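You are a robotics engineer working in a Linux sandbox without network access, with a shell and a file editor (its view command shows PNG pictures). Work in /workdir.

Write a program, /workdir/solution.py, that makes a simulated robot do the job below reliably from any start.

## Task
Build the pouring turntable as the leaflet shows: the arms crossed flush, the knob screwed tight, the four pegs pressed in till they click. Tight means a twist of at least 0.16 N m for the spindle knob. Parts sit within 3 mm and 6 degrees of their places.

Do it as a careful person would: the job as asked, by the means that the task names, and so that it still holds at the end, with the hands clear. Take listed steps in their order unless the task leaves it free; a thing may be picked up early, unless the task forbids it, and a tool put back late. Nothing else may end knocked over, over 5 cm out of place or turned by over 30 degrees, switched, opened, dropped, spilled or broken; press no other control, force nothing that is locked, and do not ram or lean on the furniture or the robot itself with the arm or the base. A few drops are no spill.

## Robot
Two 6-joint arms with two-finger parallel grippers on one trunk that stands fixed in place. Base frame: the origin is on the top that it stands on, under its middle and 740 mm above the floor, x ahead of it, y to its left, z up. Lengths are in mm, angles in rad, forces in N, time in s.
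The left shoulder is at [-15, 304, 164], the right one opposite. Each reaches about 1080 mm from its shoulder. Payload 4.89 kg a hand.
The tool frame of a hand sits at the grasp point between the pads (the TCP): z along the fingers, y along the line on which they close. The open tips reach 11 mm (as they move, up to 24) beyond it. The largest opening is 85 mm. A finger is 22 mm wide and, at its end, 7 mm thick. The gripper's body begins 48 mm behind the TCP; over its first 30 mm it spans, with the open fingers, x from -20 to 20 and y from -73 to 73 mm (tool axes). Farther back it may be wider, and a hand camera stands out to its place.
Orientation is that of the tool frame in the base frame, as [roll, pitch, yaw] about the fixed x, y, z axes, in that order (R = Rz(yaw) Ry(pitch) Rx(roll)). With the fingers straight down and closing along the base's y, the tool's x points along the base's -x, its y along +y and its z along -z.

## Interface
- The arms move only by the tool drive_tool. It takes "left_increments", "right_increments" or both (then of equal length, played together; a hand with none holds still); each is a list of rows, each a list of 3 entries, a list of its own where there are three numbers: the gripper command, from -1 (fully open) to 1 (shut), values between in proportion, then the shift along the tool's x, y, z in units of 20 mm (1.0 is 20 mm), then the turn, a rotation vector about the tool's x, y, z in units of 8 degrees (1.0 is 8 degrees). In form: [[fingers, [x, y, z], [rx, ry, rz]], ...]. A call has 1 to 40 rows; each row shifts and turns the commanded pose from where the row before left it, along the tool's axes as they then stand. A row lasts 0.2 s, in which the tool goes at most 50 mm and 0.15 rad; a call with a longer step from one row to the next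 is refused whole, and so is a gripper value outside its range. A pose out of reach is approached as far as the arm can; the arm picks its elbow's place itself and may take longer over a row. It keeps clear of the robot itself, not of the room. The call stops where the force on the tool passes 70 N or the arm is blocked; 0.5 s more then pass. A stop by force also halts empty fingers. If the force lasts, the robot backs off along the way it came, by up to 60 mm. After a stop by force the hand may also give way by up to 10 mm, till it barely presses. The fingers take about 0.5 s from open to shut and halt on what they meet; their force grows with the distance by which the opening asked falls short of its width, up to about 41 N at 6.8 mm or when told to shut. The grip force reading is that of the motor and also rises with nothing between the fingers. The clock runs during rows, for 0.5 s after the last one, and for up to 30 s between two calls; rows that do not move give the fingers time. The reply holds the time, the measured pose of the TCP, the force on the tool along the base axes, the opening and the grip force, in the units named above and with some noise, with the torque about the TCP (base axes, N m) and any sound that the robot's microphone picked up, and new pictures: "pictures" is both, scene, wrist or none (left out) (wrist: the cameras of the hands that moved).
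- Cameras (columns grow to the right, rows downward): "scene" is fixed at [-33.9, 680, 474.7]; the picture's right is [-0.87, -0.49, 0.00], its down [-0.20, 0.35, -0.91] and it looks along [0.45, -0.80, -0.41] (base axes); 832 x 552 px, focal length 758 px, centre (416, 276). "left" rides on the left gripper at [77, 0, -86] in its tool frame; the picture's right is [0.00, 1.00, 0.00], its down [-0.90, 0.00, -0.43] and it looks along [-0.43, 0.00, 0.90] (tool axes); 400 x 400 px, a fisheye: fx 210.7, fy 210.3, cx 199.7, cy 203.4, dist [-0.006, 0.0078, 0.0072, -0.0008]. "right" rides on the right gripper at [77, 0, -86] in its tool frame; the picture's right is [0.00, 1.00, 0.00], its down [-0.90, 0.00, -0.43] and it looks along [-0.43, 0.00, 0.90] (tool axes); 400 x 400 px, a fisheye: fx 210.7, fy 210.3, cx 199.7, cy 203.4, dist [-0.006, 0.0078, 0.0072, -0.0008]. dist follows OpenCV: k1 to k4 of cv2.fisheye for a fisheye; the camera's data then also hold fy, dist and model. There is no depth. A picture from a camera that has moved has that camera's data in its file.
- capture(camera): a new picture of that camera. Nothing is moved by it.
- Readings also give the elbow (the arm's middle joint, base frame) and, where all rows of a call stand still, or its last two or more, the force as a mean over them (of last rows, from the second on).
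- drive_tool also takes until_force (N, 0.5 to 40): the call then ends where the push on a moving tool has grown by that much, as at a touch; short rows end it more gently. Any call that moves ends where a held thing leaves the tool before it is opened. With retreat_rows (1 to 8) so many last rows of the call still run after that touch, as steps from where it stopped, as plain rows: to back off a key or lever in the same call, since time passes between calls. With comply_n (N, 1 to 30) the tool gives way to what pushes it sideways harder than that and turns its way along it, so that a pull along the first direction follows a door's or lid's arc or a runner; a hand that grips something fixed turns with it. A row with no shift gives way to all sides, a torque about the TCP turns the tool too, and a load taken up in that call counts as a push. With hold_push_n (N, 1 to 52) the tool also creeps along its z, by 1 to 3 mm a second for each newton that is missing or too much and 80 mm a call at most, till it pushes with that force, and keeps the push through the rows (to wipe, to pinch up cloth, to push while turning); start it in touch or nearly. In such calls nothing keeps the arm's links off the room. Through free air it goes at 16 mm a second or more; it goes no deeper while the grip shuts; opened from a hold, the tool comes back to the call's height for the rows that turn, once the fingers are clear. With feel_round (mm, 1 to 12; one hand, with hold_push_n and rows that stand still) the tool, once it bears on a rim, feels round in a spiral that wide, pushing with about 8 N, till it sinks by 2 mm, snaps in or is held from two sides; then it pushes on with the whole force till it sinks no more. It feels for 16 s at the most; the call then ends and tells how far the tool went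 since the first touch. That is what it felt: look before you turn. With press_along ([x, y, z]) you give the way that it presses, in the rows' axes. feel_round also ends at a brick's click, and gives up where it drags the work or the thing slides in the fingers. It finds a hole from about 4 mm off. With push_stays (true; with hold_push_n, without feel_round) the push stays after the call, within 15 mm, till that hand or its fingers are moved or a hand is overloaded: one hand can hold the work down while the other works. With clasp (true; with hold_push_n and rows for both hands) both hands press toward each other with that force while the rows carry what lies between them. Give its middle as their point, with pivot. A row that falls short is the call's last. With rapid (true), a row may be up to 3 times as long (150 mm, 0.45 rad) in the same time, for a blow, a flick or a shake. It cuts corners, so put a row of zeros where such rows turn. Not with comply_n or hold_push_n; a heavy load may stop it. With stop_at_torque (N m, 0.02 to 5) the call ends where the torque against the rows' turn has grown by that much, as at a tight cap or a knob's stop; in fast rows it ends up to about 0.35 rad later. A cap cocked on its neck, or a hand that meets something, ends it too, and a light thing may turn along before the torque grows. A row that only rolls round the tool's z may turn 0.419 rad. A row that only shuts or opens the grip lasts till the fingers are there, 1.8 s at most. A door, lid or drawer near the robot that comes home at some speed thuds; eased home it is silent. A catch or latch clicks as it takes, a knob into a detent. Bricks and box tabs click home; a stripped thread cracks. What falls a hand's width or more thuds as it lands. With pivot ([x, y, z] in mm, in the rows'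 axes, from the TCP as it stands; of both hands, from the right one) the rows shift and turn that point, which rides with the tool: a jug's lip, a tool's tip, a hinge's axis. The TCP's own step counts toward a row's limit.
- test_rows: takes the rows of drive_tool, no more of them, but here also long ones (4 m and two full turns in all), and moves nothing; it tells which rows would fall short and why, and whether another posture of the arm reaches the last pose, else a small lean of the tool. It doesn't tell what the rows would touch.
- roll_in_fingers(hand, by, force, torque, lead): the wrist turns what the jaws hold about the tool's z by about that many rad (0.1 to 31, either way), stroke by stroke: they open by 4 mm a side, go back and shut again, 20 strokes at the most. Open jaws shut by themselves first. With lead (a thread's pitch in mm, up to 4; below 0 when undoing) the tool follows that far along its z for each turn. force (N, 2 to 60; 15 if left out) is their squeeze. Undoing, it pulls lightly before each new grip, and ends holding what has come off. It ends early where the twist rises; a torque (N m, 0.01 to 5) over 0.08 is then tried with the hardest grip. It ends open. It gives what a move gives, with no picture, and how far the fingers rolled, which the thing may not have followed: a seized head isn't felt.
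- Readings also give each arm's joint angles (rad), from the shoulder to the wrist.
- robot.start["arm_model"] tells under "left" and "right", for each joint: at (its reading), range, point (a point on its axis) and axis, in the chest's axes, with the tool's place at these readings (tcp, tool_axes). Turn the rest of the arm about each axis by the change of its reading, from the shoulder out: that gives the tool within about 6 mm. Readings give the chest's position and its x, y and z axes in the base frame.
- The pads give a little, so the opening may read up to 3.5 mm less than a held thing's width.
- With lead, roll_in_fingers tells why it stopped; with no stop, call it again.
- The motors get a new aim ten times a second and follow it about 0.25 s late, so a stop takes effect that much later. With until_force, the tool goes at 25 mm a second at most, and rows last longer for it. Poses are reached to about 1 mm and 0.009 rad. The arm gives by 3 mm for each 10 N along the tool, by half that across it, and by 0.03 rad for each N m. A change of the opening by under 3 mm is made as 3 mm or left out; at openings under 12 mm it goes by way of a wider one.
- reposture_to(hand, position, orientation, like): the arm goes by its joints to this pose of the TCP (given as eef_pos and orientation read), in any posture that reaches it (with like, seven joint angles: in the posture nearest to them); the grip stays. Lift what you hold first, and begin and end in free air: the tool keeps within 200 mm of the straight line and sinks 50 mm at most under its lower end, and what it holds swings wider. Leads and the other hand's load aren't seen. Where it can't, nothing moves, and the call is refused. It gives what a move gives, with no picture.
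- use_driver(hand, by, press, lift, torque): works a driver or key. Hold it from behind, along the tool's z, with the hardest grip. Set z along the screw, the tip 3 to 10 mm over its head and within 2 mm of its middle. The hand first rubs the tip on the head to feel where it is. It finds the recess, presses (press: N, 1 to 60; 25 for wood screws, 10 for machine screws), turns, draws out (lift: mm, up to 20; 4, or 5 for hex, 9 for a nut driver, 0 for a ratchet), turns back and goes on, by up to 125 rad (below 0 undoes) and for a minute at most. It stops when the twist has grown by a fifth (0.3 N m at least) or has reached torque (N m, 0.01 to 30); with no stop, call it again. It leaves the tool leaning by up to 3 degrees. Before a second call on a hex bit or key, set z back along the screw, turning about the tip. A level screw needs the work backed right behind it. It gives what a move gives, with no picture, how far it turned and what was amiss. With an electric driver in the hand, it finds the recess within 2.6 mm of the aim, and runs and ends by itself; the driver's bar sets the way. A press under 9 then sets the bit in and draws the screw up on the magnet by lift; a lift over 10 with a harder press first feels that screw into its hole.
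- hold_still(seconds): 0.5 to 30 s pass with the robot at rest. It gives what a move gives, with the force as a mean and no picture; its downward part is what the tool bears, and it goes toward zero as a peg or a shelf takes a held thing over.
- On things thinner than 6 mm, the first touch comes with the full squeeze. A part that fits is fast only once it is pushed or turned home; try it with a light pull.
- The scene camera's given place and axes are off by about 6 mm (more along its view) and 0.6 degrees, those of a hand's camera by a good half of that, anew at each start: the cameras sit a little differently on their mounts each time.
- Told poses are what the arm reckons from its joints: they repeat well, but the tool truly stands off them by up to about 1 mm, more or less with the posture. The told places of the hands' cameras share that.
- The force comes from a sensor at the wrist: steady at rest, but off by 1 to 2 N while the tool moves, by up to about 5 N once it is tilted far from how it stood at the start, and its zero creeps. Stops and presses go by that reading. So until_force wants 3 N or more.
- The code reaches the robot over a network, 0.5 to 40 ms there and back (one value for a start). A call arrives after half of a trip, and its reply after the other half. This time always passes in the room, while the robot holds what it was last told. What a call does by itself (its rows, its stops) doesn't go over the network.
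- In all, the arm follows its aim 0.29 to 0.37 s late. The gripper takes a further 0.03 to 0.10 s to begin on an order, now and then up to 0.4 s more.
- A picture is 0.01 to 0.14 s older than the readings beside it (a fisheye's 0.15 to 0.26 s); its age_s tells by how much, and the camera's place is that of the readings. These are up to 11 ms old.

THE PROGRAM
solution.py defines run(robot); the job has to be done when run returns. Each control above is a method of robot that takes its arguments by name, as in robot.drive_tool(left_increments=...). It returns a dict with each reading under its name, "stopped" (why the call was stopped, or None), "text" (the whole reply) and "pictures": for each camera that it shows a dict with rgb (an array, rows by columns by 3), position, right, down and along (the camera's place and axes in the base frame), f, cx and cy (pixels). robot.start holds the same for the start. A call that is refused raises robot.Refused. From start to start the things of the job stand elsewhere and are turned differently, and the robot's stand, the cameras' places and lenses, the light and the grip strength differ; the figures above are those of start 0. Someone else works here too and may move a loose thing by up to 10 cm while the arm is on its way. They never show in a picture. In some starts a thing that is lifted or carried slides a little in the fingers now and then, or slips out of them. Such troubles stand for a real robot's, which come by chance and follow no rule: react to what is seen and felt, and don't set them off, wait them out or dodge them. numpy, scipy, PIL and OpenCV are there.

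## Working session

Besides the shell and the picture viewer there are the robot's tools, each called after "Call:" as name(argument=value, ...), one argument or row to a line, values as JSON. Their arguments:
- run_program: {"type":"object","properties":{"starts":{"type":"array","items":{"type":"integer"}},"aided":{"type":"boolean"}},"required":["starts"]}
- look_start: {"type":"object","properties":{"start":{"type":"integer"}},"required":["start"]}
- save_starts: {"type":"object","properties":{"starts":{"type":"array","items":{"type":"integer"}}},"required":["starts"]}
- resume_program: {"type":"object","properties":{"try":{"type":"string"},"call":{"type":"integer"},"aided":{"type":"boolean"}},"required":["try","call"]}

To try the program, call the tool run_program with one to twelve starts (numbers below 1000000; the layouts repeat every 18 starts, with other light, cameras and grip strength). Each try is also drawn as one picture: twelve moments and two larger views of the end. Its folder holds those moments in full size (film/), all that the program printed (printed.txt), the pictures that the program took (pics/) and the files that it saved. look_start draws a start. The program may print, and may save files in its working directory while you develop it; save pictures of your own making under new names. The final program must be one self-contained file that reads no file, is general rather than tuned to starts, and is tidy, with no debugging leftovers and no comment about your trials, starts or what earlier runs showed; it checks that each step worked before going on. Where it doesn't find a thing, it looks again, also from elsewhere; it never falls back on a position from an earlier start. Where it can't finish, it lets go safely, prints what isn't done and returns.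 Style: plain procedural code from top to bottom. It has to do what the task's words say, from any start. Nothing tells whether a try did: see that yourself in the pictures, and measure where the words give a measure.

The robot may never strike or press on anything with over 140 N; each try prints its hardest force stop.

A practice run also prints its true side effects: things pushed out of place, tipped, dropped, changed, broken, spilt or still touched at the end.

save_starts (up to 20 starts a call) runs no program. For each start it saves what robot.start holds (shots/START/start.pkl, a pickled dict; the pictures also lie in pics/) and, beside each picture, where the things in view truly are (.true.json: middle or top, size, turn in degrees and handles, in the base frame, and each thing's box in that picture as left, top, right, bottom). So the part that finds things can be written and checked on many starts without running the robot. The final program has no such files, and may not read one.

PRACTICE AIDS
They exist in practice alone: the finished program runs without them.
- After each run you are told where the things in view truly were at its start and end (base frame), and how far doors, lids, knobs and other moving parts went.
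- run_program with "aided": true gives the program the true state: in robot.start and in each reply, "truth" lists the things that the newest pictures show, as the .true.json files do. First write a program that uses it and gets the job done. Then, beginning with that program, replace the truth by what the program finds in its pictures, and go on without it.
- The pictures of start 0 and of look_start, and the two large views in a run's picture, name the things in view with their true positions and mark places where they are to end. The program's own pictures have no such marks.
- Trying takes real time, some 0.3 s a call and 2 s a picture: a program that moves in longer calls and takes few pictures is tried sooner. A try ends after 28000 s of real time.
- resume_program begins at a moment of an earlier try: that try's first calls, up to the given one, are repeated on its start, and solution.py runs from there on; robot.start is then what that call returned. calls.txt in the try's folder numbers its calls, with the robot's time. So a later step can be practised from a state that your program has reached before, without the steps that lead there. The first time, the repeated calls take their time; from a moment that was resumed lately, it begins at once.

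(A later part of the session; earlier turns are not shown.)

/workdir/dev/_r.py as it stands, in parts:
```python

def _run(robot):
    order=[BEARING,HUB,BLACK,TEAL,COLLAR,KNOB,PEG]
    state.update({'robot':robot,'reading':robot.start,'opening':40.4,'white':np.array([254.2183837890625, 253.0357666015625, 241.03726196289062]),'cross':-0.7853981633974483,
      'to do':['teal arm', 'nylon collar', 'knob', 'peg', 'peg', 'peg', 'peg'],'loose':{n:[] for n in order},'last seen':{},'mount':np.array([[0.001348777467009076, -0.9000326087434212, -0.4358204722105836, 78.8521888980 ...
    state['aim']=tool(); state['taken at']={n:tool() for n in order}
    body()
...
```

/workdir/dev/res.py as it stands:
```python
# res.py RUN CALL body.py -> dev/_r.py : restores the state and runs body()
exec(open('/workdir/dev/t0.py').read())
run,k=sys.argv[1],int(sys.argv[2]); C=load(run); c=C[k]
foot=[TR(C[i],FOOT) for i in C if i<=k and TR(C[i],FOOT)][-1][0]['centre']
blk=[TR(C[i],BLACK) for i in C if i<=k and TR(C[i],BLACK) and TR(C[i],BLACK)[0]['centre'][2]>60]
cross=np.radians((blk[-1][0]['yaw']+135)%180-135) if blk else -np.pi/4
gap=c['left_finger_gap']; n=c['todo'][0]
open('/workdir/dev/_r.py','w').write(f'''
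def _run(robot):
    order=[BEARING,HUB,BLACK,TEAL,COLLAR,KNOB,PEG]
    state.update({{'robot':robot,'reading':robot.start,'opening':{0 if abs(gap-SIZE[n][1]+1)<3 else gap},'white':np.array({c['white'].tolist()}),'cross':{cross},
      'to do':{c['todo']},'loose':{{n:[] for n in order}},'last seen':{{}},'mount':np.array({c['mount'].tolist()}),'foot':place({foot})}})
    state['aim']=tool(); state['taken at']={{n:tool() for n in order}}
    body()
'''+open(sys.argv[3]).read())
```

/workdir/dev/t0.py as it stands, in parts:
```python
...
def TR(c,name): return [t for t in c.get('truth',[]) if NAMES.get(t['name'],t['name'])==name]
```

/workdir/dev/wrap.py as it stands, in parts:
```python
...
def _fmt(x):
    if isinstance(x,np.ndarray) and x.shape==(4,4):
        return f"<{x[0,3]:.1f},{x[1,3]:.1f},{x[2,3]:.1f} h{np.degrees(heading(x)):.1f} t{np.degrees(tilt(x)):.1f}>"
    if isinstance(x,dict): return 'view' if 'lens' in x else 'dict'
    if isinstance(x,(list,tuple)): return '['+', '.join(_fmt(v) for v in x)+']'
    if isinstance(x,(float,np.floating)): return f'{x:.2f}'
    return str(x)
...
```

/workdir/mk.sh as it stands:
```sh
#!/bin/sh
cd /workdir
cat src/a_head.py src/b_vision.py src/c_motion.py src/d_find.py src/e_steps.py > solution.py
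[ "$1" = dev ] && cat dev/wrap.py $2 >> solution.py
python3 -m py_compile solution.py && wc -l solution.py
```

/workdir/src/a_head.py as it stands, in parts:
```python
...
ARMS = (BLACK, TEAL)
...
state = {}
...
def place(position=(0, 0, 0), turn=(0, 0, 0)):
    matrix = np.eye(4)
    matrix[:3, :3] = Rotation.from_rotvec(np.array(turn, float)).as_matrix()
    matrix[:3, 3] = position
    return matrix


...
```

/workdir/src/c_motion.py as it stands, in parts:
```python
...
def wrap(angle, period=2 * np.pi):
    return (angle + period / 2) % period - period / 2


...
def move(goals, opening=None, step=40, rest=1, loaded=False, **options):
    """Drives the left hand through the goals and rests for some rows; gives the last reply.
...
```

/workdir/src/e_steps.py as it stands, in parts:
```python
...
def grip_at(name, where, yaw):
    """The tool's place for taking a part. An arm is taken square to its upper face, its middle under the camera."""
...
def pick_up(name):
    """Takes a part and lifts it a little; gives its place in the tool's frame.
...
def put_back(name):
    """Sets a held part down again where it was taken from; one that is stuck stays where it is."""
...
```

```bash
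cd /workdir && . dev/f.sh; cat dev/f.sh; for r in 45 48 49 51; do echo "=== $r"; grep -n "DROP" runs/032_start$r/log.txt | cut -c1-150 | tail -6; done; f 032_start45 194 200 | cut -c1-200; echo ======; f 032_start48 54 60 | cut -c1-200
```

```text
f () 
{ 
    cut -c1-200 runs/$1/log.txt | awk -v a="#$2 " -v b="#$3 " 'index($0,a){p=1} index($0,b){p=0} p' | grep -v -E "find_part|test_rows|see_held|see_foot|-> \[\]";
    echo ...........
}
=== 45
702:DROP teal arm 6
705:DROPPED [([263.0, 102.0, 15.0], 136)]
977:DROP teal arm 1
980:DROPPED [([283.0, 177.0, 12.0], 180)]
1076:DROP teal arm 4
1079:DROPPED [([289.0, 102.0, 14.0], 39)]
=== 48
705:DROP teal arm 3
708:DROPPED [([303.0, 217.0, 12.0], 0)]
740:DROP teal arm 4
743:DROPPED [([267.0, 187.0, 25.0], 92)]
876:DROP teal arm 6
879:DROPPED [([299.0, 89.0, 8.0], 0)]
=== 49
79:DROP black arm 2
82:DROPPED [([327.0, 304.0, 12.0], 0)]
115:DROP black arm 6
118:DROPPED [([300.0, 133.0, 13.0], 90)]
190:DROP black arm 5
193:DROPPED [([328.0, 273.0, 12.0], 0)]
=== 51
232:DROP black arm 1
235:DROPPED [([321.0, 290.0, 8.0], 0)]
274:DROP black arm 6
277:DROPPED [([313.0, 222.0, 8.0], 0)]
442:DROP black arm 2
445:DROPPED [([280.0, 256.0, 8.0], 0)]
    #194 drive [1] t386 [285.4, 120.4, 65.7] y4.8 F[-0.3, -0.5, 0.2] gap39.5 stops so far: 1, the hardest at 70 N
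    #195 drive [4, 8] t388 [286.1, 121.2, 29.5] y4.8 F[-0.6, -0.5, 0.3] gap39.5 stops so far: 1, the hardest at 70 N
    #196 drive [2, 'wrist'] t390 [286.1, 121.2, 29.5] y4.8 F[-0.4, -0.6, 0.5] gap39.5 stops so far: 1, the hardest at 70 N
       fit upright teal arm [<251.8,118.3,12.0 h4.8 t0.0>, 0.58] col 0.99
       fit upright teal arm [<276.2,117.1,17.0 h4.8 t90.0>, 0.37] col 0.90
       fit upright teal arm [<225.9,112.8,17.0 h4.9 t90.0>, 0.45] col 0.94
       fit fit_loose teal arm [<254.3,117.4,7.8 h4.7 t4.7>, 0.66] col 0.95
       fit loose teal arm [<251.8,118.3,12.0 h4.8 t0.0>, 0.58] col 0.99
  << reach_round  -> <251.8,118.3,12.0 h4.8 t0.0>
  #197 drive [4, 'wrist'] t392 [285.9, 121.5, 29.7] y4.8 F[0.1, -0.9, 0.1] gap26.0 stops so far: 1, the hardest at 70 N
       truth teal arm [258.0, 119.0, 8.0] yaw -175.0 tilt 180 in tool [28.1 -0.2 21.6]
     fit upright teal arm [<251.7,119.3,12.0 h5.1 t0.0>, 0.60] col 0.98
  #198 drive [3] t394 [285.5, 121.5, 50.1] y4.9 F[0.0, -0.3, -0.9] gap26.0 stops so far: 1, the hardest at 70 N
<< pick_up  -> <34.4,0.6,17.5 h179.7 t179.6>
>> put_back [teal arm]
  #199 drive [24, 15] t399 [285.1, 121.5, 169.6] y4.8 F[-0.6, -0.3, -1.7] gap26.0 stops so far: 1, the hardest at 70 N
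...........
======
    #54 drive [1] t107 [318.3, 136.1, 60.7] y-5.2 F[-0.1, 0.5, 0.4] gap32.7
    #55 drive [4, 8] t109 [319.3, 135.2, 27.1] y-4.8 F[0.4, -0.6, 2.0] gap32.7
    #56 drive [2, 'wrist'] t110 [319.4, 135.2, 26.9] y-4.8 F[-0.3, -1.7, 3.0] gap32.4
         truth black arm [287.0, 138.0, 8.0] yaw 175.0 tilt 180 in tool [32.5  0.2 18.9]
       fit upright black arm [<286.7,138.6,8.1 h-5.0 t6.4>, 0.68] col 0.82
       fit upright black arm [<260.7,137.5,17.0 h-4.9 t90.0>, 0.45] col 0.80
       fit upright black arm [<281.4,135.7,17.0 h-4.9 t90.0>, 0.39] col 0.82
       fit fit_loose black arm [<286.6,137.9,8.1 h-5.0 t0.2>, 0.81] col 0.81
       fit loose black arm [<286.6,137.9,8.1 h-5.0 t0.2>, 0.81] col 0.81
  << reach_round  -> <286.6,137.9,8.1 h-5.0 t0.2>
  #57 drive [4, 'wrist'] t112 [319.2, 135.6, 26.7] y-4.8 F[0.0, 0.9, 2.6] gap25.9
       truth black arm [287.0, 138.0, 8.0] yaw 175.0 tilt 180 in tool [32.3 -0.2 18.7]
     fit upright black arm [<286.7,138.2,8.1 h-4.9 t0.2>, 0.73] col 0.84
  #58 drive [3] t114 [319.0, 135.7, 46.3] y-4.8 F[0.0, 1.1, -1.7] gap25.9
<< pick_up  -> <32.6,-0.0,18.6 h-179.9 t179.7>
>> put_back [black arm]
  #59 drive [25, 15] t120 [319.2, 136.0, 169.1] y-4.8 F[0.2, 0.8, -1.5] gap25.9
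...........
```

```bash
cd /workdir && for r in 45 48 49 51; do echo "=== $r"; grep -n -A5 "DROPPED" runs/032_start$r/log.txt | grep -E "DROPPED|#[0-9]+ drive" | cut -c1-110 | awk '/DROPPED/{printf "\n%s ", $0; next}{printf "%s ", $2}'; echo; done; grep -n "taken\|home" runs/032_start45/printed.txt | head; cat dev/wrap.py
```

```text
=== 45

46:DROPPED [([274.0, 199.0, 28.0], 0)] #23 #24 
129:DROPPED [([274.0, 270.0, 12.0], 0)] #48 #49 
165:DROPPED [([273.0, 269.0, 12.0], 0)] #60 #61 
201:DROPPED [([272.0, 178.0, 26.0], 14)] #72 #73 
276:DROPPED [([275.0, 270.0, 12.0], 0)] #97 #98 
312:DROPPED [([271.0, 198.0, 28.0], 0)] #109 #110 
395:DROPPED [([274.0, 263.0, 12.0], 0)] #134 #135 
459:DROPPED [([258.0, 101.0, 14.0], 147)] #158 #159 
667:DROPPED [([281.0, 200.0, 12.0], 180)] #227 #228 
705:DROPPED [([263.0, 102.0, 15.0], 136)] #239 #240 
980:DROPPED [([283.0, 177.0, 12.0], 180)] #328 #329 
1079:DROPPED [([289.0, 102.0, 14.0], 39)] #362 #363 
=== 48

46:DROPPED [([313.0, 287.0, 12.0], 0)] #23 #24 
82:DROPPED [([287.0, 138.0, 8.0], 180)] #35 #36 
208:DROPPED [([321.0, 279.0, 12.0], 0)] #74 #75 
244:DROPPED [([324.0, 279.0, 12.0], 0)] #86 #87 
280:DROPPED [([326.0, 276.0, 12.0], 0)] #98 #99 
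316:DROPPED [([328.0, 278.0, 12.0], 0)] #110 #111 
352:DROPPED [([330.0, 277.0, 16.0], 2)] #122 #123 
425:DROPPED [([302.0, 218.0, 12.0], 0)] #146 #147 
460:DROPPED [([296.0, 137.0, 8.0], 0)] #158 #159 
532:DROPPED [([296.0, 112.0, 13.0], 90)] #181 #182 
673:DROPPED [([302.0, 218.0, 12.0], 0)] #234 #235 
708:DROPPED [([303.0, 217.0, 12.0], 0)] #246 #247 
743:DROPPED [([267.0, 187.0, 25.0], 92)] #258 #259 
879:DROPPED [([299.0, 89.0, 8.0], 0)] #304 #305 
=== 49

46:DROPPED [([324.0, 304.0, 12.0], 0)] #23 #24 
82:DROPPED [([327.0, 304.0, 12.0], 0)] #35 #36 
118:DROPPED [([300.0, 133.0, 13.0], 90)] #47 #48 
193:DROPPED [([328.0, 273.0, 12.0], 0)] #73 #74 
=== 51

46:DROPPED [([321.0, 314.0, 12.0], 0)] #23 #24 
82:DROPPED [([311.0, 183.0, 15.0], 19)] #35 #36 
197:DROPPED [([322.0, 290.0, 8.0], 0)] #69 #70 
235:DROPPED [([321.0, 290.0, 8.0], 0)] #81 #82 
277:DROPPED [([313.0, 222.0, 8.0], 0)] #93 #94 
445:DROPPED [([280.0, 256.0, 8.0], 0)] #139 #140 

# ======== practice wrapper
import sys, pickle, time as _time, traceback, functools
np.set_printoptions(suppress=True, precision=2, linewidth=250)
_LOG=open('log.txt','w'); _CALLS=[]; _DEPTH=[0]
def log(*a): print('  '*_DEPTH[0]+' '.join(str(x) for x in a),file=_LOG,flush=True)
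def _fmt(x):
    if isinstance(x,np.ndarray) and x.shape==(4,4):
        return f"<{x[0,3]:.1f},{x[1,3]:.1f},{x[2,3]:.1f} h{np.degrees(heading(x)):.1f} t{np.degrees(tilt(x)):.1f}>"
    if isinstance(x,dict): return 'view' if 'lens' in x else 'dict'
    if isinstance(x,(list,tuple)): return '['+', '.join(_fmt(v) for v in x)+']'
    if isinstance(x,(float,np.floating)): return f'{x:.2f}'
    return str(x)
def _trace(name,enter=False):
    f=globals()[name]
    def g(*a,**k):
        if enter: log('>>',name,_fmt(a))
        _DEPTH[0]+=1
        try: r=f(*a,**k)
        finally: _DEPTH[0]-=1
        log('<<' if enter else '==',name,'' if enter else _fmt(a),'->',_fmt(r)); return r
    globals()[name]=g
class _Proxy:
    def __init__(s,r): s.r=r; s.start=r.start; s.Refused=r.Refused; s.n=0; s.pics=0
    def __getattr__(s,name):
        f=getattr(s.r,name)
        def g(**k):
            r=f(**k); s.n+=1
            if name=='test_rows':
                log(f'#{s.n} test_rows',r['text'][:160].replace('\n',' ')); return r
            extra=[l[:100].replace('(left hand): the force on the tool changed by as much as was asked; the commanded p','') for l in r['text'].split('\n') if l and not l.startswith(('left_','right_','chest','clock','left joints','right joints','picture','truth'))]
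            opts={a:(len(b) if 'incr' in a else b) for a,b in k.items()}
            if 'left_eef_pos' in r:
                T=tool_place(r)
                log(f"#{s.n} {name[:5]} {list(opts.values())} t{r['clock']:.0f} {r['left_eef_pos']} y{np.degrees(hand_yaw(T)):.1f} F{r['left_force']} gap{r['left_finger_gap']}",*extra)
                if 'right_increments' in k: log(f"     R {r['right_eef_pos']} F{r['right_force']} gap{r['right_finger_gap']} q{r['right_joint angles']} elbow{r['right_elbow']}")
            rec={a:b for a,b in r.items() if a not in('pictures',)}; rec.update(call=s.n,kind=name,opts=opts,mount=state.get('mount'),white=state.get('white'),todo=list(state.get('to do',[])))
            for cam,p in (r.get('pictures') or {}).items():
                s.pics+=1; rec['pic']={a:b for a,b in p.items() if a!='rgb'}; rec['png']=cv2.imencode('.png',np.asarray(p['rgb']))[1]
                if r.get('truth') and state.get('to do') and 'left_eef_pos' in r:
                    for t in r['truth']:
                        n={'spindle foot':FOOT,'spindle knob':KNOB,'canvas peg':PEG}.get(t['name'],t['name'])
                        if n==state['to do'][0] and np.linalg.norm(np.subtract(t['centre'],T[:3,3]))<(130 if n!=PEG else 70):
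                            log('     truth',n,t['centre'],'yaw',t['yaw'],'tilt',t['tilt'],'in tool',apply(inverse(T),t['centre']).round(1))
            _CALLS.append(rec); return r
        return g
for _n in ('fit_part','pick_up','reach_round','put_back','draw_clear','turn_over','thread_on','screw_on_knob','set_peg','enter_hole','press_home','calibrate_camera','hover_over_spindle'): _trace(_n,True)
for _n in globals().get('_TRACED',('see_held','see_foot','see_arm','choose_yaw','spot_parts','shows_seated','choose_twist','find_part','righting_turn')): _trace(_n)
_bf=best_fit
def best_fit(name,guesses,view,slack,search):
    r=_bf(name,guesses,view,slack,search)
    if 'spot_parts' not in [sys._getframe(i).f_code.co_name for i in (2,3,4)]: log('   fit',sys._getframe(1).f_code.co_name,name,_fmt(r),'col %.2f'%coloured(view,name,r[0]))
    return r
_fu=fit_in_plane
def fit_in_plane(name,guess,view,*a):
    r=_fu(name,guess,view,*a)
    if a and name in ARMS: log('   fit upright',name,_fmt(r),'col %.2f'%coloured(view,name,r[0]))
    return r
_fl=fit_loose
def fit_loose(name,guess,view,*a):
    r=_fl(name,guess,view,*a)
    if a or tilt(r[0])>0.01: log('   fit loose',name,_fmt(r),'col %.2f'%coloured(view,name,r[0]))
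    return r
_run=run
def run(robot):
    p=_Proxy(robot)
    try: _run(p)
    except Exception: log(traceback.format_exc()); print(traceback.format_exc()[-900:])
    log('mount',state['mount'][:3,3]); print('left',state['to do'],'clock',state['reading']['clock'],'calls',p.n,'pics',p.pics)
    pickle.dump(_CALLS,open('calls.pkl','wb'))
```

```bash
cd /workdir && python3 - <<'E'
s=open('dev/res.py').read()
if 'HOME' not in s:
    s=s.replace("gap=c[","HOME={m:[(TR(C[i],m)[0]['centre'],TR(C[i],m)[0]['yaw']) for i in sorted(C) if TR(C[i],m)][0] for m in ARMS}\ngap=c[")
    s=s.replace("def _run(robot):","HOME={HOME}\ndef _run(robot):")
    open('dev/res.py','w').write(s)
E
cat > dev/b5.py <<'E'
def body():
    name=state['to do'][0]
    c,y=HOME[name]; y=wrap(np.radians(y),np.pi)
    state['taken at'][name]=grip_at(name,place(c,(0,0,y)),y)
    state['opening']=85
    held=pick_up(name); print(_fmt(held))
    put_back(name)
    r=move([],pictures='both')
    print([(t['name'],t['centre'],t['yaw'],t['tilt']) for t in r.get('truth',[]) if t['name'] in ARMS])
E
python3 dev/res.py 032_start48 36 dev/b5.py && ./mk.sh dev dev/_r.py && head -5 dev/_r.py
```

```text
1208 solution.py

HOME={'black arm': ([313.0, 288.0, 12.0], 170.0), 'teal arm': ([302.0, 219.0, 12.0], 170.0)}
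def _run(robot):
    order=[BEARING,HUB,BLACK,TEAL,COLLAR,KNOB,PEG]
    state.update({'robot':robot,'reading':robot.start,'opening':40.0,'white':np.array([251.74429321289062, 231.78741455078125, 197.3612823486328]),'cross':-0.7853981633974483,
```

Call:
resume_program(
  try="032_start48",
  call=36,
  aided=true,
)

```text
start 48: the program ran to its end; ended at 190 s after 40 calls; force stops 0; side effects: none; picture: runs/034_start48/film.png
truly, at the start (base frame, mm): spindle foot middle [295.0, -68.0, 49.0], turned -18.0 degrees; ball bearing middle [196.0, -251.0, 10.0], turned 90.0 degrees; hub disc middle [202.0, -351.0, 12.0], turned 90.0 degrees; nylon collar middle [271.0, -250.0, 9.0], turned 90.0 degrees; black arm middle [313.0, 288.0, 12.0], turned 170.0 degrees; teal arm middle [302.0, 219.0, 12.0], turned 170.0 degrees; spindle knob middle [282.0, -350.0, 17.0], turned 90.0 degrees; canvas peg middle [346.0, -230.0, 24.0], turned 90.0 degrees; canvas peg middle [347.0, -280.0, 24.0], turned 90.0 degrees; canvas peg middle [347.0, -330.0, 24.0], turned 90.0 degrees; canvas peg middle [347.0, -380.0, 24.0], turned 90.0 degrees; turntable leaflet middle [585.0, -95.0, 133.0], turned -94.0 degrees; turntable arms tray middle [307.0, 253.0, 6.0], turned -100.0 degrees; turntable parts tray middle [272.0, -305.0, 9.0], turned -90.0 degrees
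truly, at the end (base frame, mm): spindle foot middle [295.0, -68.0, 49.0], turned -18.0 degrees; ball bearing middle [196.0, -251.0, 10.0], turned 90.0 degrees; hub disc middle [202.0, -351.0, 12.0], turned 90.0 degrees; nylon collar middle [271.0, -250.0, 9.0], turned 90.0 degrees; black arm middle [315.0, 289.0, 12.0], turned 170.0 degrees; teal arm middle [302.0, 219.0, 12.0], turned 170.0 degrees; spindle knob middle [282.0, -350.0, 17.0], turned 90.0 degrees; canvas peg middle [346.0, -230.0, 24.0], turned 90.0 degrees; canvas peg middle [347.0, -280.0, 24.0], turned 90.0 degrees; canvas peg middle [347.0, -330.0, 24.0], turned 90.0 degrees; canvas peg middle [347.0, -380.0, 24.0], turned 90.0 degrees; turntable arms tray middle [308.0, 253.0, 6.0], turned -100.0 degrees; yellow t-shirt middle [265.0, 555.0, 22.0], its own corners (two of the hem, then the upper outer ends) [[316.0, 578.0, 3.0], [261.0, 549.0, 2.0], [233.0, 617.0, 1.0], [309.0, 440.0, 1.0]], the middle of its top edge [220.0, 520.0, 2.0], 22% lying open; turntable leaflet middle [585.0, -95.0, 133.0], turned -94.0 degrees
<32.1,-0.0,18.5 h-179.9 t179.7>
[('black arm', [315.0, 289.0, 12.0], 170.0, 0), ('teal arm', [302.0, 219.0, 12.0], 170.0, 0)]
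left ['black arm', 'teal arm', 'nylon collar', 'knob', 'peg'] clock 189.7 calls 40 pics 10
```

```bash
cd /workdir && cut -c1-200 runs/034_start48/log.txt | grep -v -E "test_rows|-> \[\]" | head -90
```

```text
>> pick_up [black arm]
    #1 drive [8, 'wrist'] t78 [320.2, 269.1, 200.8] y-0.3 F[-0.5, 0.3, 0.0] gap85.3
         fit upright black arm [<399.7,129.5,12.0 h-5.2 t0.0>, 0.50] col 0.84
         fit upright black arm [<381.0,150.5,17.0 h-9.7 t90.0>, 0.42] col 0.54
         fit upright black arm [<371.8,151.6,17.0 h-10.1 t90.0>, 0.45] col 0.52
         fit upright black arm [<399.7,129.4,12.0 h-5.3 t0.0>, 0.51] col 0.84
         fit upright black arm [<379.6,150.9,17.0 h-9.7 t90.0>, 0.43] col 0.54
         fit upright black arm [<300.2,164.3,17.0 h-9.8 t90.0>, 0.46] col 0.33
         fit upright black arm [<288.1,140.4,12.0 h-5.0 t0.0>, 0.64] col 0.67
         fit upright black arm [<285.0,144.8,17.0 h-5.2 t90.0>, 0.43] col 0.67
         fit upright black arm [<286.5,144.7,17.0 h-5.2 t90.0>, 0.45] col 0.67
         fit loose black arm [<286.1,137.1,5.2 h-4.5 t1.3>, 0.83] col 0.68
    == spot_parts [view, black arm, 4] -> [<286.1,137.1,5.2 h-4.5 t1.3>]
    == spot_parts [view, teal arm, 4] -> [<301.7,218.6,12.0 h-10.0 t0.0>]
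  == find_part [black arm] -> <286.1,137.1,5.2 h-4.5 t1.3>
  >> reach_round [black arm, <286.1,137.1,5.2 h-4.5 t1.3>, []]
    == choose_yaw [black arm, <286.1,137.1,5.2 h-4.5 t1.3>, []] -> -0.08
    #3 drive [9, 'wrist'] t88 [318.4, 134.7, 68.6] y-4.3 F[-0.2, 0.4, 0.0] gap40.0
         truth black arm [287.0, 138.0, 8.0] yaw 175.0 tilt 180 in tool [31.3  1.  60.7]
       fit upright black arm [<287.7,137.5,5.2 h-4.8 t1.3>, 0.64] col 0.76
       fit upright black arm [<410.9,123.5,17.0 h-5.1 t90.0>, 0.33] col 0.45
       fit upright black arm [<411.1,124.5,17.0 h-4.4 t90.0>, 0.35] col 0.45
       fit fit_loose black arm [<287.3,138.5,8.0 h-5.0 t6.3>, 0.85] col 0.76
       fit loose black arm [<287.3,138.5,8.0 h-5.0 t6.3>, 0.85] col 0.76
    #4 drive [1] t91 [319.4, 130.0, 60.7] y-4.8 F[0.5, 0.2, 0.3] gap40.0
    #5 drive [4, 8] t93 [318.6, 133.6, 25.5] y-4.8 F[0.1, -0.1, 0.7] gap40.0
    #6 drive [2, 'wrist'] t94 [318.6, 133.6, 25.6] y-4.8 F[0.5, 0.1, 1.0] gap40.0
         truth black arm [287.0, 138.0, 8.0] yaw 175.0 tilt 180 in tool [31.8 -0.2 17.8]
       fit upright black arm [<286.8,138.6,8.0 h-4.9 t6.3>, 0.64] col 0.83
       fit upright black arm [<280.5,134.1,17.0 h-4.8 t90.0>, 0.44] col 0.82
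       fit upright black arm [<281.5,134.0,17.0 h-4.8 t90.0>, 0.38] col 0.82
       fit fit_loose black arm [<286.5,139.3,8.4 h-4.9 t12.5>, 0.69] col 0.83
       fit loose black arm [<286.8,138.6,8.0 h-4.9 t6.3>, 0.64] col 0.83
  << reach_round  -> <286.8,138.6,8.0 h-4.9 t6.3>
  #7 drive [4, 'wrist'] t97 [318.7, 133.4, 26.3] y-4.9 F[-0.2, 0.7, 2.9] gap26.7
       truth black arm [287.0, 139.0, 8.0] yaw 175.0 tilt 180 in tool [32.   0.9 18.7]
     fit upright black arm [<286.9,138.6,8.0 h-5.1 t6.3>, 0.64] col 0.85
       fit upright black arm [<286.9,138.6,8.0 h-5.1 t6.0>, 0.62] col 0.85
       fit upright black arm [<286.5,138.7,8.0 h-5.1 t174.0>, 0.72] col 0.85
  == righting_turn [black arm, view, <32.0,0.6,18.6 h-179.8 t179.7>] -> 3.14
  #8 drive [3] t99 [318.5, 133.6, 45.7] y-4.8 F[0.1, 0.5, -1.0] gap26.7
  >> turn_over [black arm, <32.0,0.6,18.6 h-179.8 t179.7>, 3.14]
    #9 drive [24] t104 [280.7, 199.7, 149.7] y89.9 F[1.5, -0.4, -3.1] gap25.9
    #10 drive [32] t111 [280.5, 199.8, 149.3] y89.8 F[1.4, 0.2, -3.1] gap25.9
         R [371.2, -96.7, 232.1] F[0.2, 0.4, -0.2] gap85.3 q[0.506, -0.106, 0.0, 1.967, 1.855, 1.58, -0.846] elbow[17.0, -435.9, 587.0]
    #11 drive [11] t114 [280.6, 199.8, 149.3] y89.8 F[1.5, -0.1, -3.3] gap25.9
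         R [281.6, 37.3, 262.1] F[3.9, -1.2, -0.6] gap50.0 q[0.489, -0.222, 0.0, 2.361, 2.651, 0.819, -0.867] elbow[-25.9, -458.0, 579.0]
    #12 drive [7] t116 [280.6, 199.8, 149.3] y89.8 F[1.4, -0.2, -3.3] gap25.9
         R [280.8, 70.9, 232.5] F[4.4, -1.6, 0.1] gap50.0 q[0.576, -0.066, 0.0, 2.351, 2.862, 0.864, -0.766] elbow[32.0, -429.8, 588.1]
    #13 drive [5] t118 [281.0, 200.1, 149.7] y89.5 F[0.7, 0.5, -4.1] gap25.9
         R [281.1, 70.6, 232.8] F[4.8, -1.5, 0.7] gap26.5 q[0.578, -0.068, 0.0, 2.353, 2.871, 0.866, -0.77] elbow[32.0, -429.8, 588.1]
    #14 drive [3] t120 [281.0, 200.0, 149.7] y89.9 F[0.8, -0.1, -2.4] gap56.4
    #15 drive [40] t128 [281.0, 200.0, 149.7] y89.9 F[0.7, -0.4, -2.4] gap56.4
         R [280.3, 72.1, 231.9] F[4.2, -0.6, -0.7] gap25.9 q[0.581, -0.065, 0.0, 2.346, 2.857, 0.869, 1.204] elbow[33.2, -429.0, 588.2]
    #16 drive [22] t133 [281.0, 200.0, 149.7] y89.9 F[0.9, -0.1, -2.3] gap56.4
         R [280.4, 72.7, 232.3] F[3.8, -0.8, 0.1] gap25.9 q[0.583, -0.065, 0.0, 2.342, 2.854, 0.871, 2.365] elbow[33.2, -429.0, 588.2]
    #17 drive [5] t135 [280.6, 200.0, 149.7] y89.7 F[-1.2, 1.5, -2.1] gap25.9
    #18 drive [4] t137 [280.8, 200.0, 149.4] y89.9 F[1.3, -0.2, -2.3] gap25.9
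         R [280.7, 72.5, 232.2] F[3.8, -0.9, 0.1] gap50.5 q[0.581, -0.063, 0.0, 2.349, 2.873, 0.869, 2.372] elbow[34.0, -429.2, 588.0]
    #19 drive [6] t139 [280.8, 200.0, 149.3] y89.9 F[1.5, -0.2, -2.2] gap25.9
         R [280.7, -5.2, 296.3] F[3.5, -0.3, -0.4] gap50.5 q[0.367, -0.407, 0.0, 2.349, 2.342, 0.768, 2.112] elbow[-100.0, -473.7, 553.9]
    >> put_back [black arm]
      #20 drive [5, 15] t140 [280.3, 200.0, 171.2] y89.8 F[1.6, 0.1, -3.0] gap25.9
      #21 drive [22] t145 [345.4, 282.1, 59.2] y-10.1 F[-0.1, 0.7, -0.4] gap25.9
      #22 drive [6, 4] t148 [344.7, 282.6, 32.4] y-10.0 F[-0.1, 0.1, -0.5] gap25.9 stopped in row 6 
      #23 drive [3] t149 [344.8, 282.6, 32.3] y-10.0 F[-0.2, 0.2, 0.5] gap40.0
      #24 drive [7] t151 [344.2, 281.7, 150.5] y-10.0 F[0.5, -0.2, -0.2] gap40.0
    << put_back  -> None
    #25 drive [40] t160 [344.3, 281.7, 150.2] y-10.0 F[0.6, -0.1, -0.3] gap40.0
         R [-235.6, -752.3, 234.5] F[0.3, -0.2, -0.2] gap85.3 q[-2.602, -0.122, 0.0, 1.976, 1.854, 1.573, 1.934] elbow[108.2, -399.1, 586.0]
    #26 drive [1] t161 [344.3, 281.7, 150.2] y-10.0 F[0.0, 0.1, -0.3] gap40.0
         R [-272.4, -724.1, 234.3] F[0.2, -0.1, -0.5] gap85.3 q[-2.702, -0.108, 0.0, 1.963, 1.854, 1.571, 1.932] elbow[105.0, -407.0, 586.9]
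  << turn_over  -> None
    #27 drive [5, 'wrist'] t162 [319.8, 270.4, 199.8] y0.3 F[-0.3, 0.3, 0.0] gap85.3
         fit upright black arm [<315.3,287.8,12.0 h-9.9 t0.0>, 0.90] col 0.86
    == spot_parts [view, black arm, 4] -> [<315.3,287.8,12.0 h-9.9 t0.0>]
    == spot_parts [view, teal arm, 4] -> [<302.1,218.4,12.0 h-9.7 t0.0>]
  == find_part [black arm] -> <315.3,287.8,12.0 h-9.9 t0.0>
  >> reach_round [black arm, <315.3,287.8,12.0 h-9.9 t0.0>, []]
    == choose_yaw [black arm, <315.3,287.8,12.0 h-9.9 t0.0>, []] -> -0.17
    #29 drive [7, 'wrist'] t169 [347.5, 281.1, 74.6] y-10.1 F[-0.3, 0.1, 0.2] gap40.0
         truth black arm [315.0, 288.0, 12.0] yaw 170.0 tilt 0 in tool [33.5  1.3 62.5]
       fit upright black arm [<314.5,287.8,12.0 h-10.2 t0.0>, 0.83] col 0.86
       fit loose black arm [<314.5,287.8,12.0 h-10.2 t0.0>, 0.83] col 0.86
    #30 drive [1] t170 [346.0, 282.6, 65.1] y-10.1 F[0.0, 0.7, 0.5] gap40.0
    #31 drive [4, 8] t172 [346.1, 282.6, 30.4] y-10.1 F[-0.4, 0.4, -0.1] gap40.0
    #32 drive [2, 'wrist'] t173 [345.9, 282.6, 30.4] y-10.1 F[-0.3, 0.4, 0.1] gap40.0
         truth black arm [315.0, 288.0, 12.0] yaw 170.0 tilt 0 in tool [31.3 -0.2 18.5]
       fit upright black arm [<314.3,288.1,12.0 h-10.2 t0.0>, 0.85] col 0.89
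       fit loose black arm [<314.3,288.1,12.0 h-10.2 t0.0>, 0.85] col 0.89
```

View /workdir/runs/034_start48/film.png

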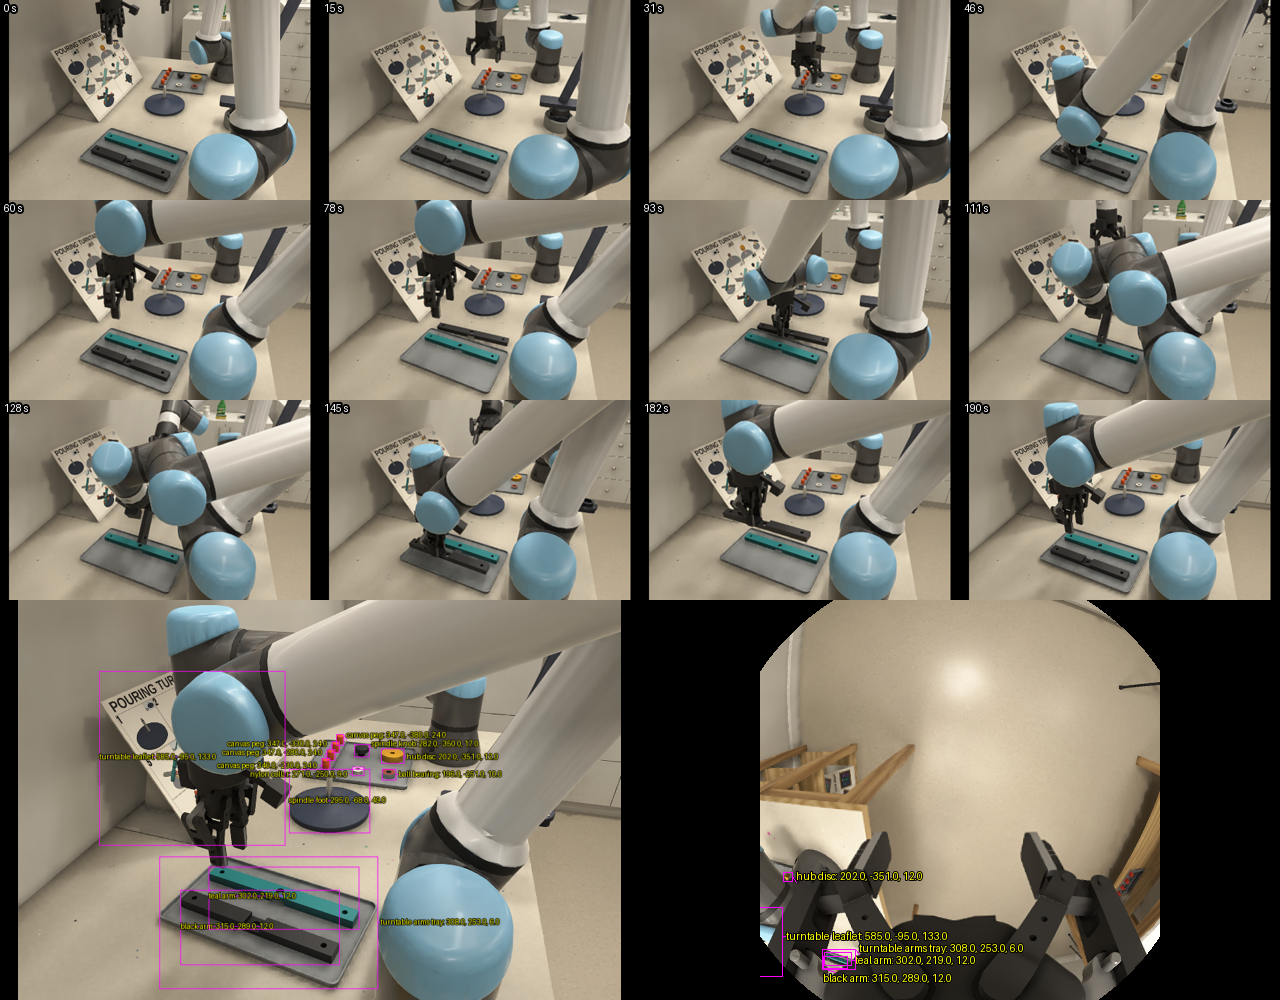

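```bash
cd /workdir && python3 dev/res.py 032_start49 74 dev/b5.py && ./mk.sh dev dev/_r.py
```

```text
1208 solution.py
```

Call:
resume_program(
  try="032_start49",
  call=74,
  aided=true,
)

```text
start 49: the program ran to its end; ended at 230 s after 35 calls; force stops 0; side effects: none; picture: runs/035_start49/film.png
truly, at the start (base frame, mm): spindle foot middle [316.0, -13.0, 49.0], turned -147.0 degrees; ball bearing middle [218.0, -252.0, 10.0], turned 103.0 degrees; hub disc middle [246.0, -348.0, 12.0], turned 103.0 degrees; nylon collar middle [291.0, -235.0, 9.0], turned 103.0 degrees; black arm middle [324.0, 306.0, 12.0], turned 170.0 degrees; teal arm middle [311.0, 237.0, 12.0], turned 170.0 degrees; spindle knob middle [324.0, -330.0, 17.0], turned 103.0 degrees; canvas peg middle [359.0, -198.0, 24.0], turned 103.0 degrees; canvas peg middle [370.0, -247.0, 24.0], turned 103.0 degrees; canvas peg middle [382.0, -295.0, 24.0], turned 103.0 degrees; canvas peg middle [394.0, -344.0, 24.0], turned 103.0 degrees; turntable leaflet middle [598.0, 8.0, 133.0], turned -89.0 degrees; turntable parts tray middle [303.0, -288.0, 9.0], turned -77.0 degrees; turntable arms tray middle [317.0, 271.0, 6.0], turned -100.0 degrees
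truly, at the end (base frame, mm): spindle foot middle [316.0, -13.0, 49.0], turned -147.0 degrees; nylon collar middle [291.0, -235.0, 9.0], turned 103.0 degrees; black arm middle [325.0, 306.0, 12.0], turned -10.0 degrees; teal arm middle [311.0, 238.0, 12.0], turned 169.0 degrees; spindle knob middle [324.0, -330.0, 17.0], turned 103.0 degrees; canvas peg middle [359.0, -198.0, 24.0], turned 103.0 degrees; canvas peg middle [370.0, -247.0, 24.0], turned 103.0 degrees; canvas peg middle [382.0, -295.0, 24.0], turned 103.0 degrees; canvas peg middle [394.0, -344.0, 24.0], turned 103.0 degrees; turntable arms tray middle [317.0, 271.0, 6.0], turned -100.0 degrees; yellow t-shirt middle [265.0, 605.0, 22.0], its own corners (two of the hem, then the upper outer ends) [[315.0, 629.0, 3.0], [261.0, 599.0, 2.0], [232.0, 667.0, 1.0], [309.0, 490.0, 1.0]], the middle of its top edge [219.0, 570.0, 2.0], 22% lying open; turntable leaflet middle [598.0, 8.0, 133.0], turned -89.0 degrees
<32.4,0.0,17.8 h179.9 t179.6>
[('black arm', [325.0, 306.0, 12.0], -10.0, 0), ('teal arm', [311.0, 238.0, 12.0], 169.0, 0)]
left ['black arm', 'teal arm', 'nylon collar', 'knob', 'peg'] clock 229.7 calls 35 pics 12
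```

```bash
cd /workdir && python3 dev/res.py 032_start51 36 dev/b5.py && ./mk.sh dev dev/_r.py
```

```text
1208 solution.py
```

Call:
resume_program(
  try="032_start51",
  call=36,
  aided=true,
)

```text
start 51: the program ran to its end; ended at 141 s after 27 calls; force stops 0; side effects: none; picture: runs/036_start51/film.png
truly, at the start (base frame, mm): spindle foot middle [282.0, -3.0, 49.0], turned 119.0 degrees; ball bearing middle [209.0, -220.0, 10.0], turned 94.0 degrees; hub disc middle [221.0, -319.0, 12.0], turned 94.0 degrees; nylon collar middle [283.0, -214.0, 9.0], turned 94.0 degrees; black arm middle [322.0, 317.0, 12.0], turned -177.0 degrees; teal arm middle [325.0, 247.0, 12.0], turned -177.0 degrees; spindle knob middle [301.0, -313.0, 17.0], turned 94.0 degrees; canvas peg middle [356.0, -188.0, 24.0], turned 94.0 degrees; canvas peg middle [360.0, -238.0, 24.0], turned 94.0 degrees; canvas peg middle [364.0, -288.0, 24.0], turned 94.0 degrees; canvas peg middle [368.0, -338.0, 24.0], turned 94.0 degrees; turntable leaflet middle [599.0, 15.0, 133.0], turned -90.0 degrees; turntable parts tray middle [288.0, -269.0, 9.0], turned -86.0 degrees; turntable arms tray middle [324.0, 282.0, 6.0], turned -87.0 degrees
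truly, at the end (base frame, mm): spindle foot middle [282.0, -3.0, 49.0], turned 119.0 degrees; ball bearing middle [209.0, -220.0, 10.0], turned 94.0 degrees; hub disc middle [221.0, -319.0, 12.0], turned 94.0 degrees; nylon collar middle [283.0, -214.0, 9.0], turned 94.0 degrees; black arm middle [324.0, 317.0, 12.0], turned -176.0 degrees; teal arm middle [325.0, 247.0, 12.0], turned -177.0 degrees; spindle knob middle [301.0, -313.0, 17.0], turned 94.0 degrees; canvas peg middle [356.0, -188.0, 24.0], turned 94.0 degrees; canvas peg middle [360.0, -238.0, 24.0], turned 94.0 degrees; canvas peg middle [364.0, -288.0, 24.0], turned 94.0 degrees; canvas peg middle [368.0, -338.0, 24.0], turned 94.0 degrees; turntable arms tray middle [324.0, 283.0, 6.0], turned -87.0 degrees; yellow t-shirt middle [265.0, 605.0, 22.0], its own corners (two of the hem, then the upper outer ends) [[315.0, 629.0, 3.0], [261.0, 599.0, 2.0], [232.0, 667.0, 1.0], [309.0, 490.0, 1.0]], the middle of its top edge [219.0, 570.0, 2.0], 22% lying open; turntable leaflet middle [599.0, 15.0, 133.0], turned -90.0 degrees
<32.7,0.1,17.9 h-179.8 t179.7>
[('black arm', [324.0, 317.0, 12.0], -176.0, 0), ('teal arm', [325.0, 247.0, 12.0], -177.0, 0)]
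left ['black arm', 'teal arm', 'nylon collar', 'knob', 'peg'] clock 140.6 calls 27 pics 10
```

```bash
cd /workdir && python3 dev/res.py 032_start45 159 dev/b5.py && ./mk.sh dev dev/_r.py
```

```text
1208 solution.py
```

Call:
resume_program(
  try="032_start45",
  call=159,
  aided=true,
)

```text
start 45: the program ran to its end; ended at 452 s after 49 calls; force stops 0; side effects: spin high was dropped, not set down; spin low was dropped, not set down; picture: runs/037_start45/film.png
truly, at the start (base frame, mm): spindle foot middle [273.0, 5.0, 49.0], turned -160.0 degrees; ball bearing middle [211.0, -197.0, 10.0], turned 90.0 degrees; hub disc middle [216.0, -297.0, 12.0], turned 90.0 degrees; nylon collar middle [286.0, -197.0, 9.0], turned 90.0 degrees; black arm middle [273.0, 270.0, 12.0], turned -178.0 degrees; teal arm middle [276.0, 200.0, 12.0], turned -178.0 degrees; spindle knob middle [296.0, -297.0, 17.0], turned 90.0 degrees; canvas peg middle [361.0, -177.0, 24.0], turned 90.0 degrees; canvas peg middle [361.0, -227.0, 24.0], turned 90.0 degrees; canvas peg middle [361.0, -277.0, 24.0], turned 90.0 degrees; canvas peg middle [361.0, -327.0, 24.0], turned 90.0 degrees; turntable leaflet middle [576.0, 40.0, 133.0], turned -95.0 degrees; turntable parts tray middle [286.0, -252.0, 9.0], turned -90.0 degrees; turntable arms tray middle [275.0, 235.0, 6.0], turned -88.0 degrees
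truly, at the end (base frame, mm): spindle foot middle [273.0, 5.0, 49.0], turned -160.0 degrees; ball bearing middle [211.0, -197.0, 10.0], turned 90.0 degrees; hub disc middle [216.0, -297.0, 12.0], turned 90.0 degrees; nylon collar middle [286.0, -197.0, 9.0], turned 90.0 degrees; black arm middle [273.0, 270.0, 12.0], turned -178.0 degrees; teal arm middle [279.0, 201.0, 12.0], turned -178.0 degrees; spindle knob middle [296.0, -297.0, 17.0], turned 90.0 degrees; canvas peg middle [361.0, -177.0, 24.0], turned 90.0 degrees; canvas peg middle [361.0, -227.0, 24.0], turned 90.0 degrees; canvas peg middle [361.0, -277.0, 24.0], turned 90.0 degrees; canvas peg middle [361.0, -327.0, 24.0], turned 90.0 degrees; turntable arms tray middle [274.0, 236.0, 6.0], turned -89.0 degrees; turntable leaflet middle [576.0, 40.0, 133.0], turned -95.0 degrees; yellow t-shirt middle [265.0, 605.0, 22.0], its own corners (two of the hem, then the upper outer ends) [[315.0, 629.0, 3.0], [261.0, 599.0, 2.0], [232.0, 667.0, 1.0], [309.0, 490.0, 1.0]], the middle of its top edge [219.0, 570.0, 2.0], 22% lying open
<31.8,0.2,17.7 h-179.9 t179.8>
[('black arm', [273.0, 270.0, 12.0], -178.0, 0), ('teal arm', [279.0, 201.0, 12.0], -178.0, 0)]
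left ['teal arm', 'nylon collar', 'knob', 'peg'] clock 452.3 calls 49 pics 12
```

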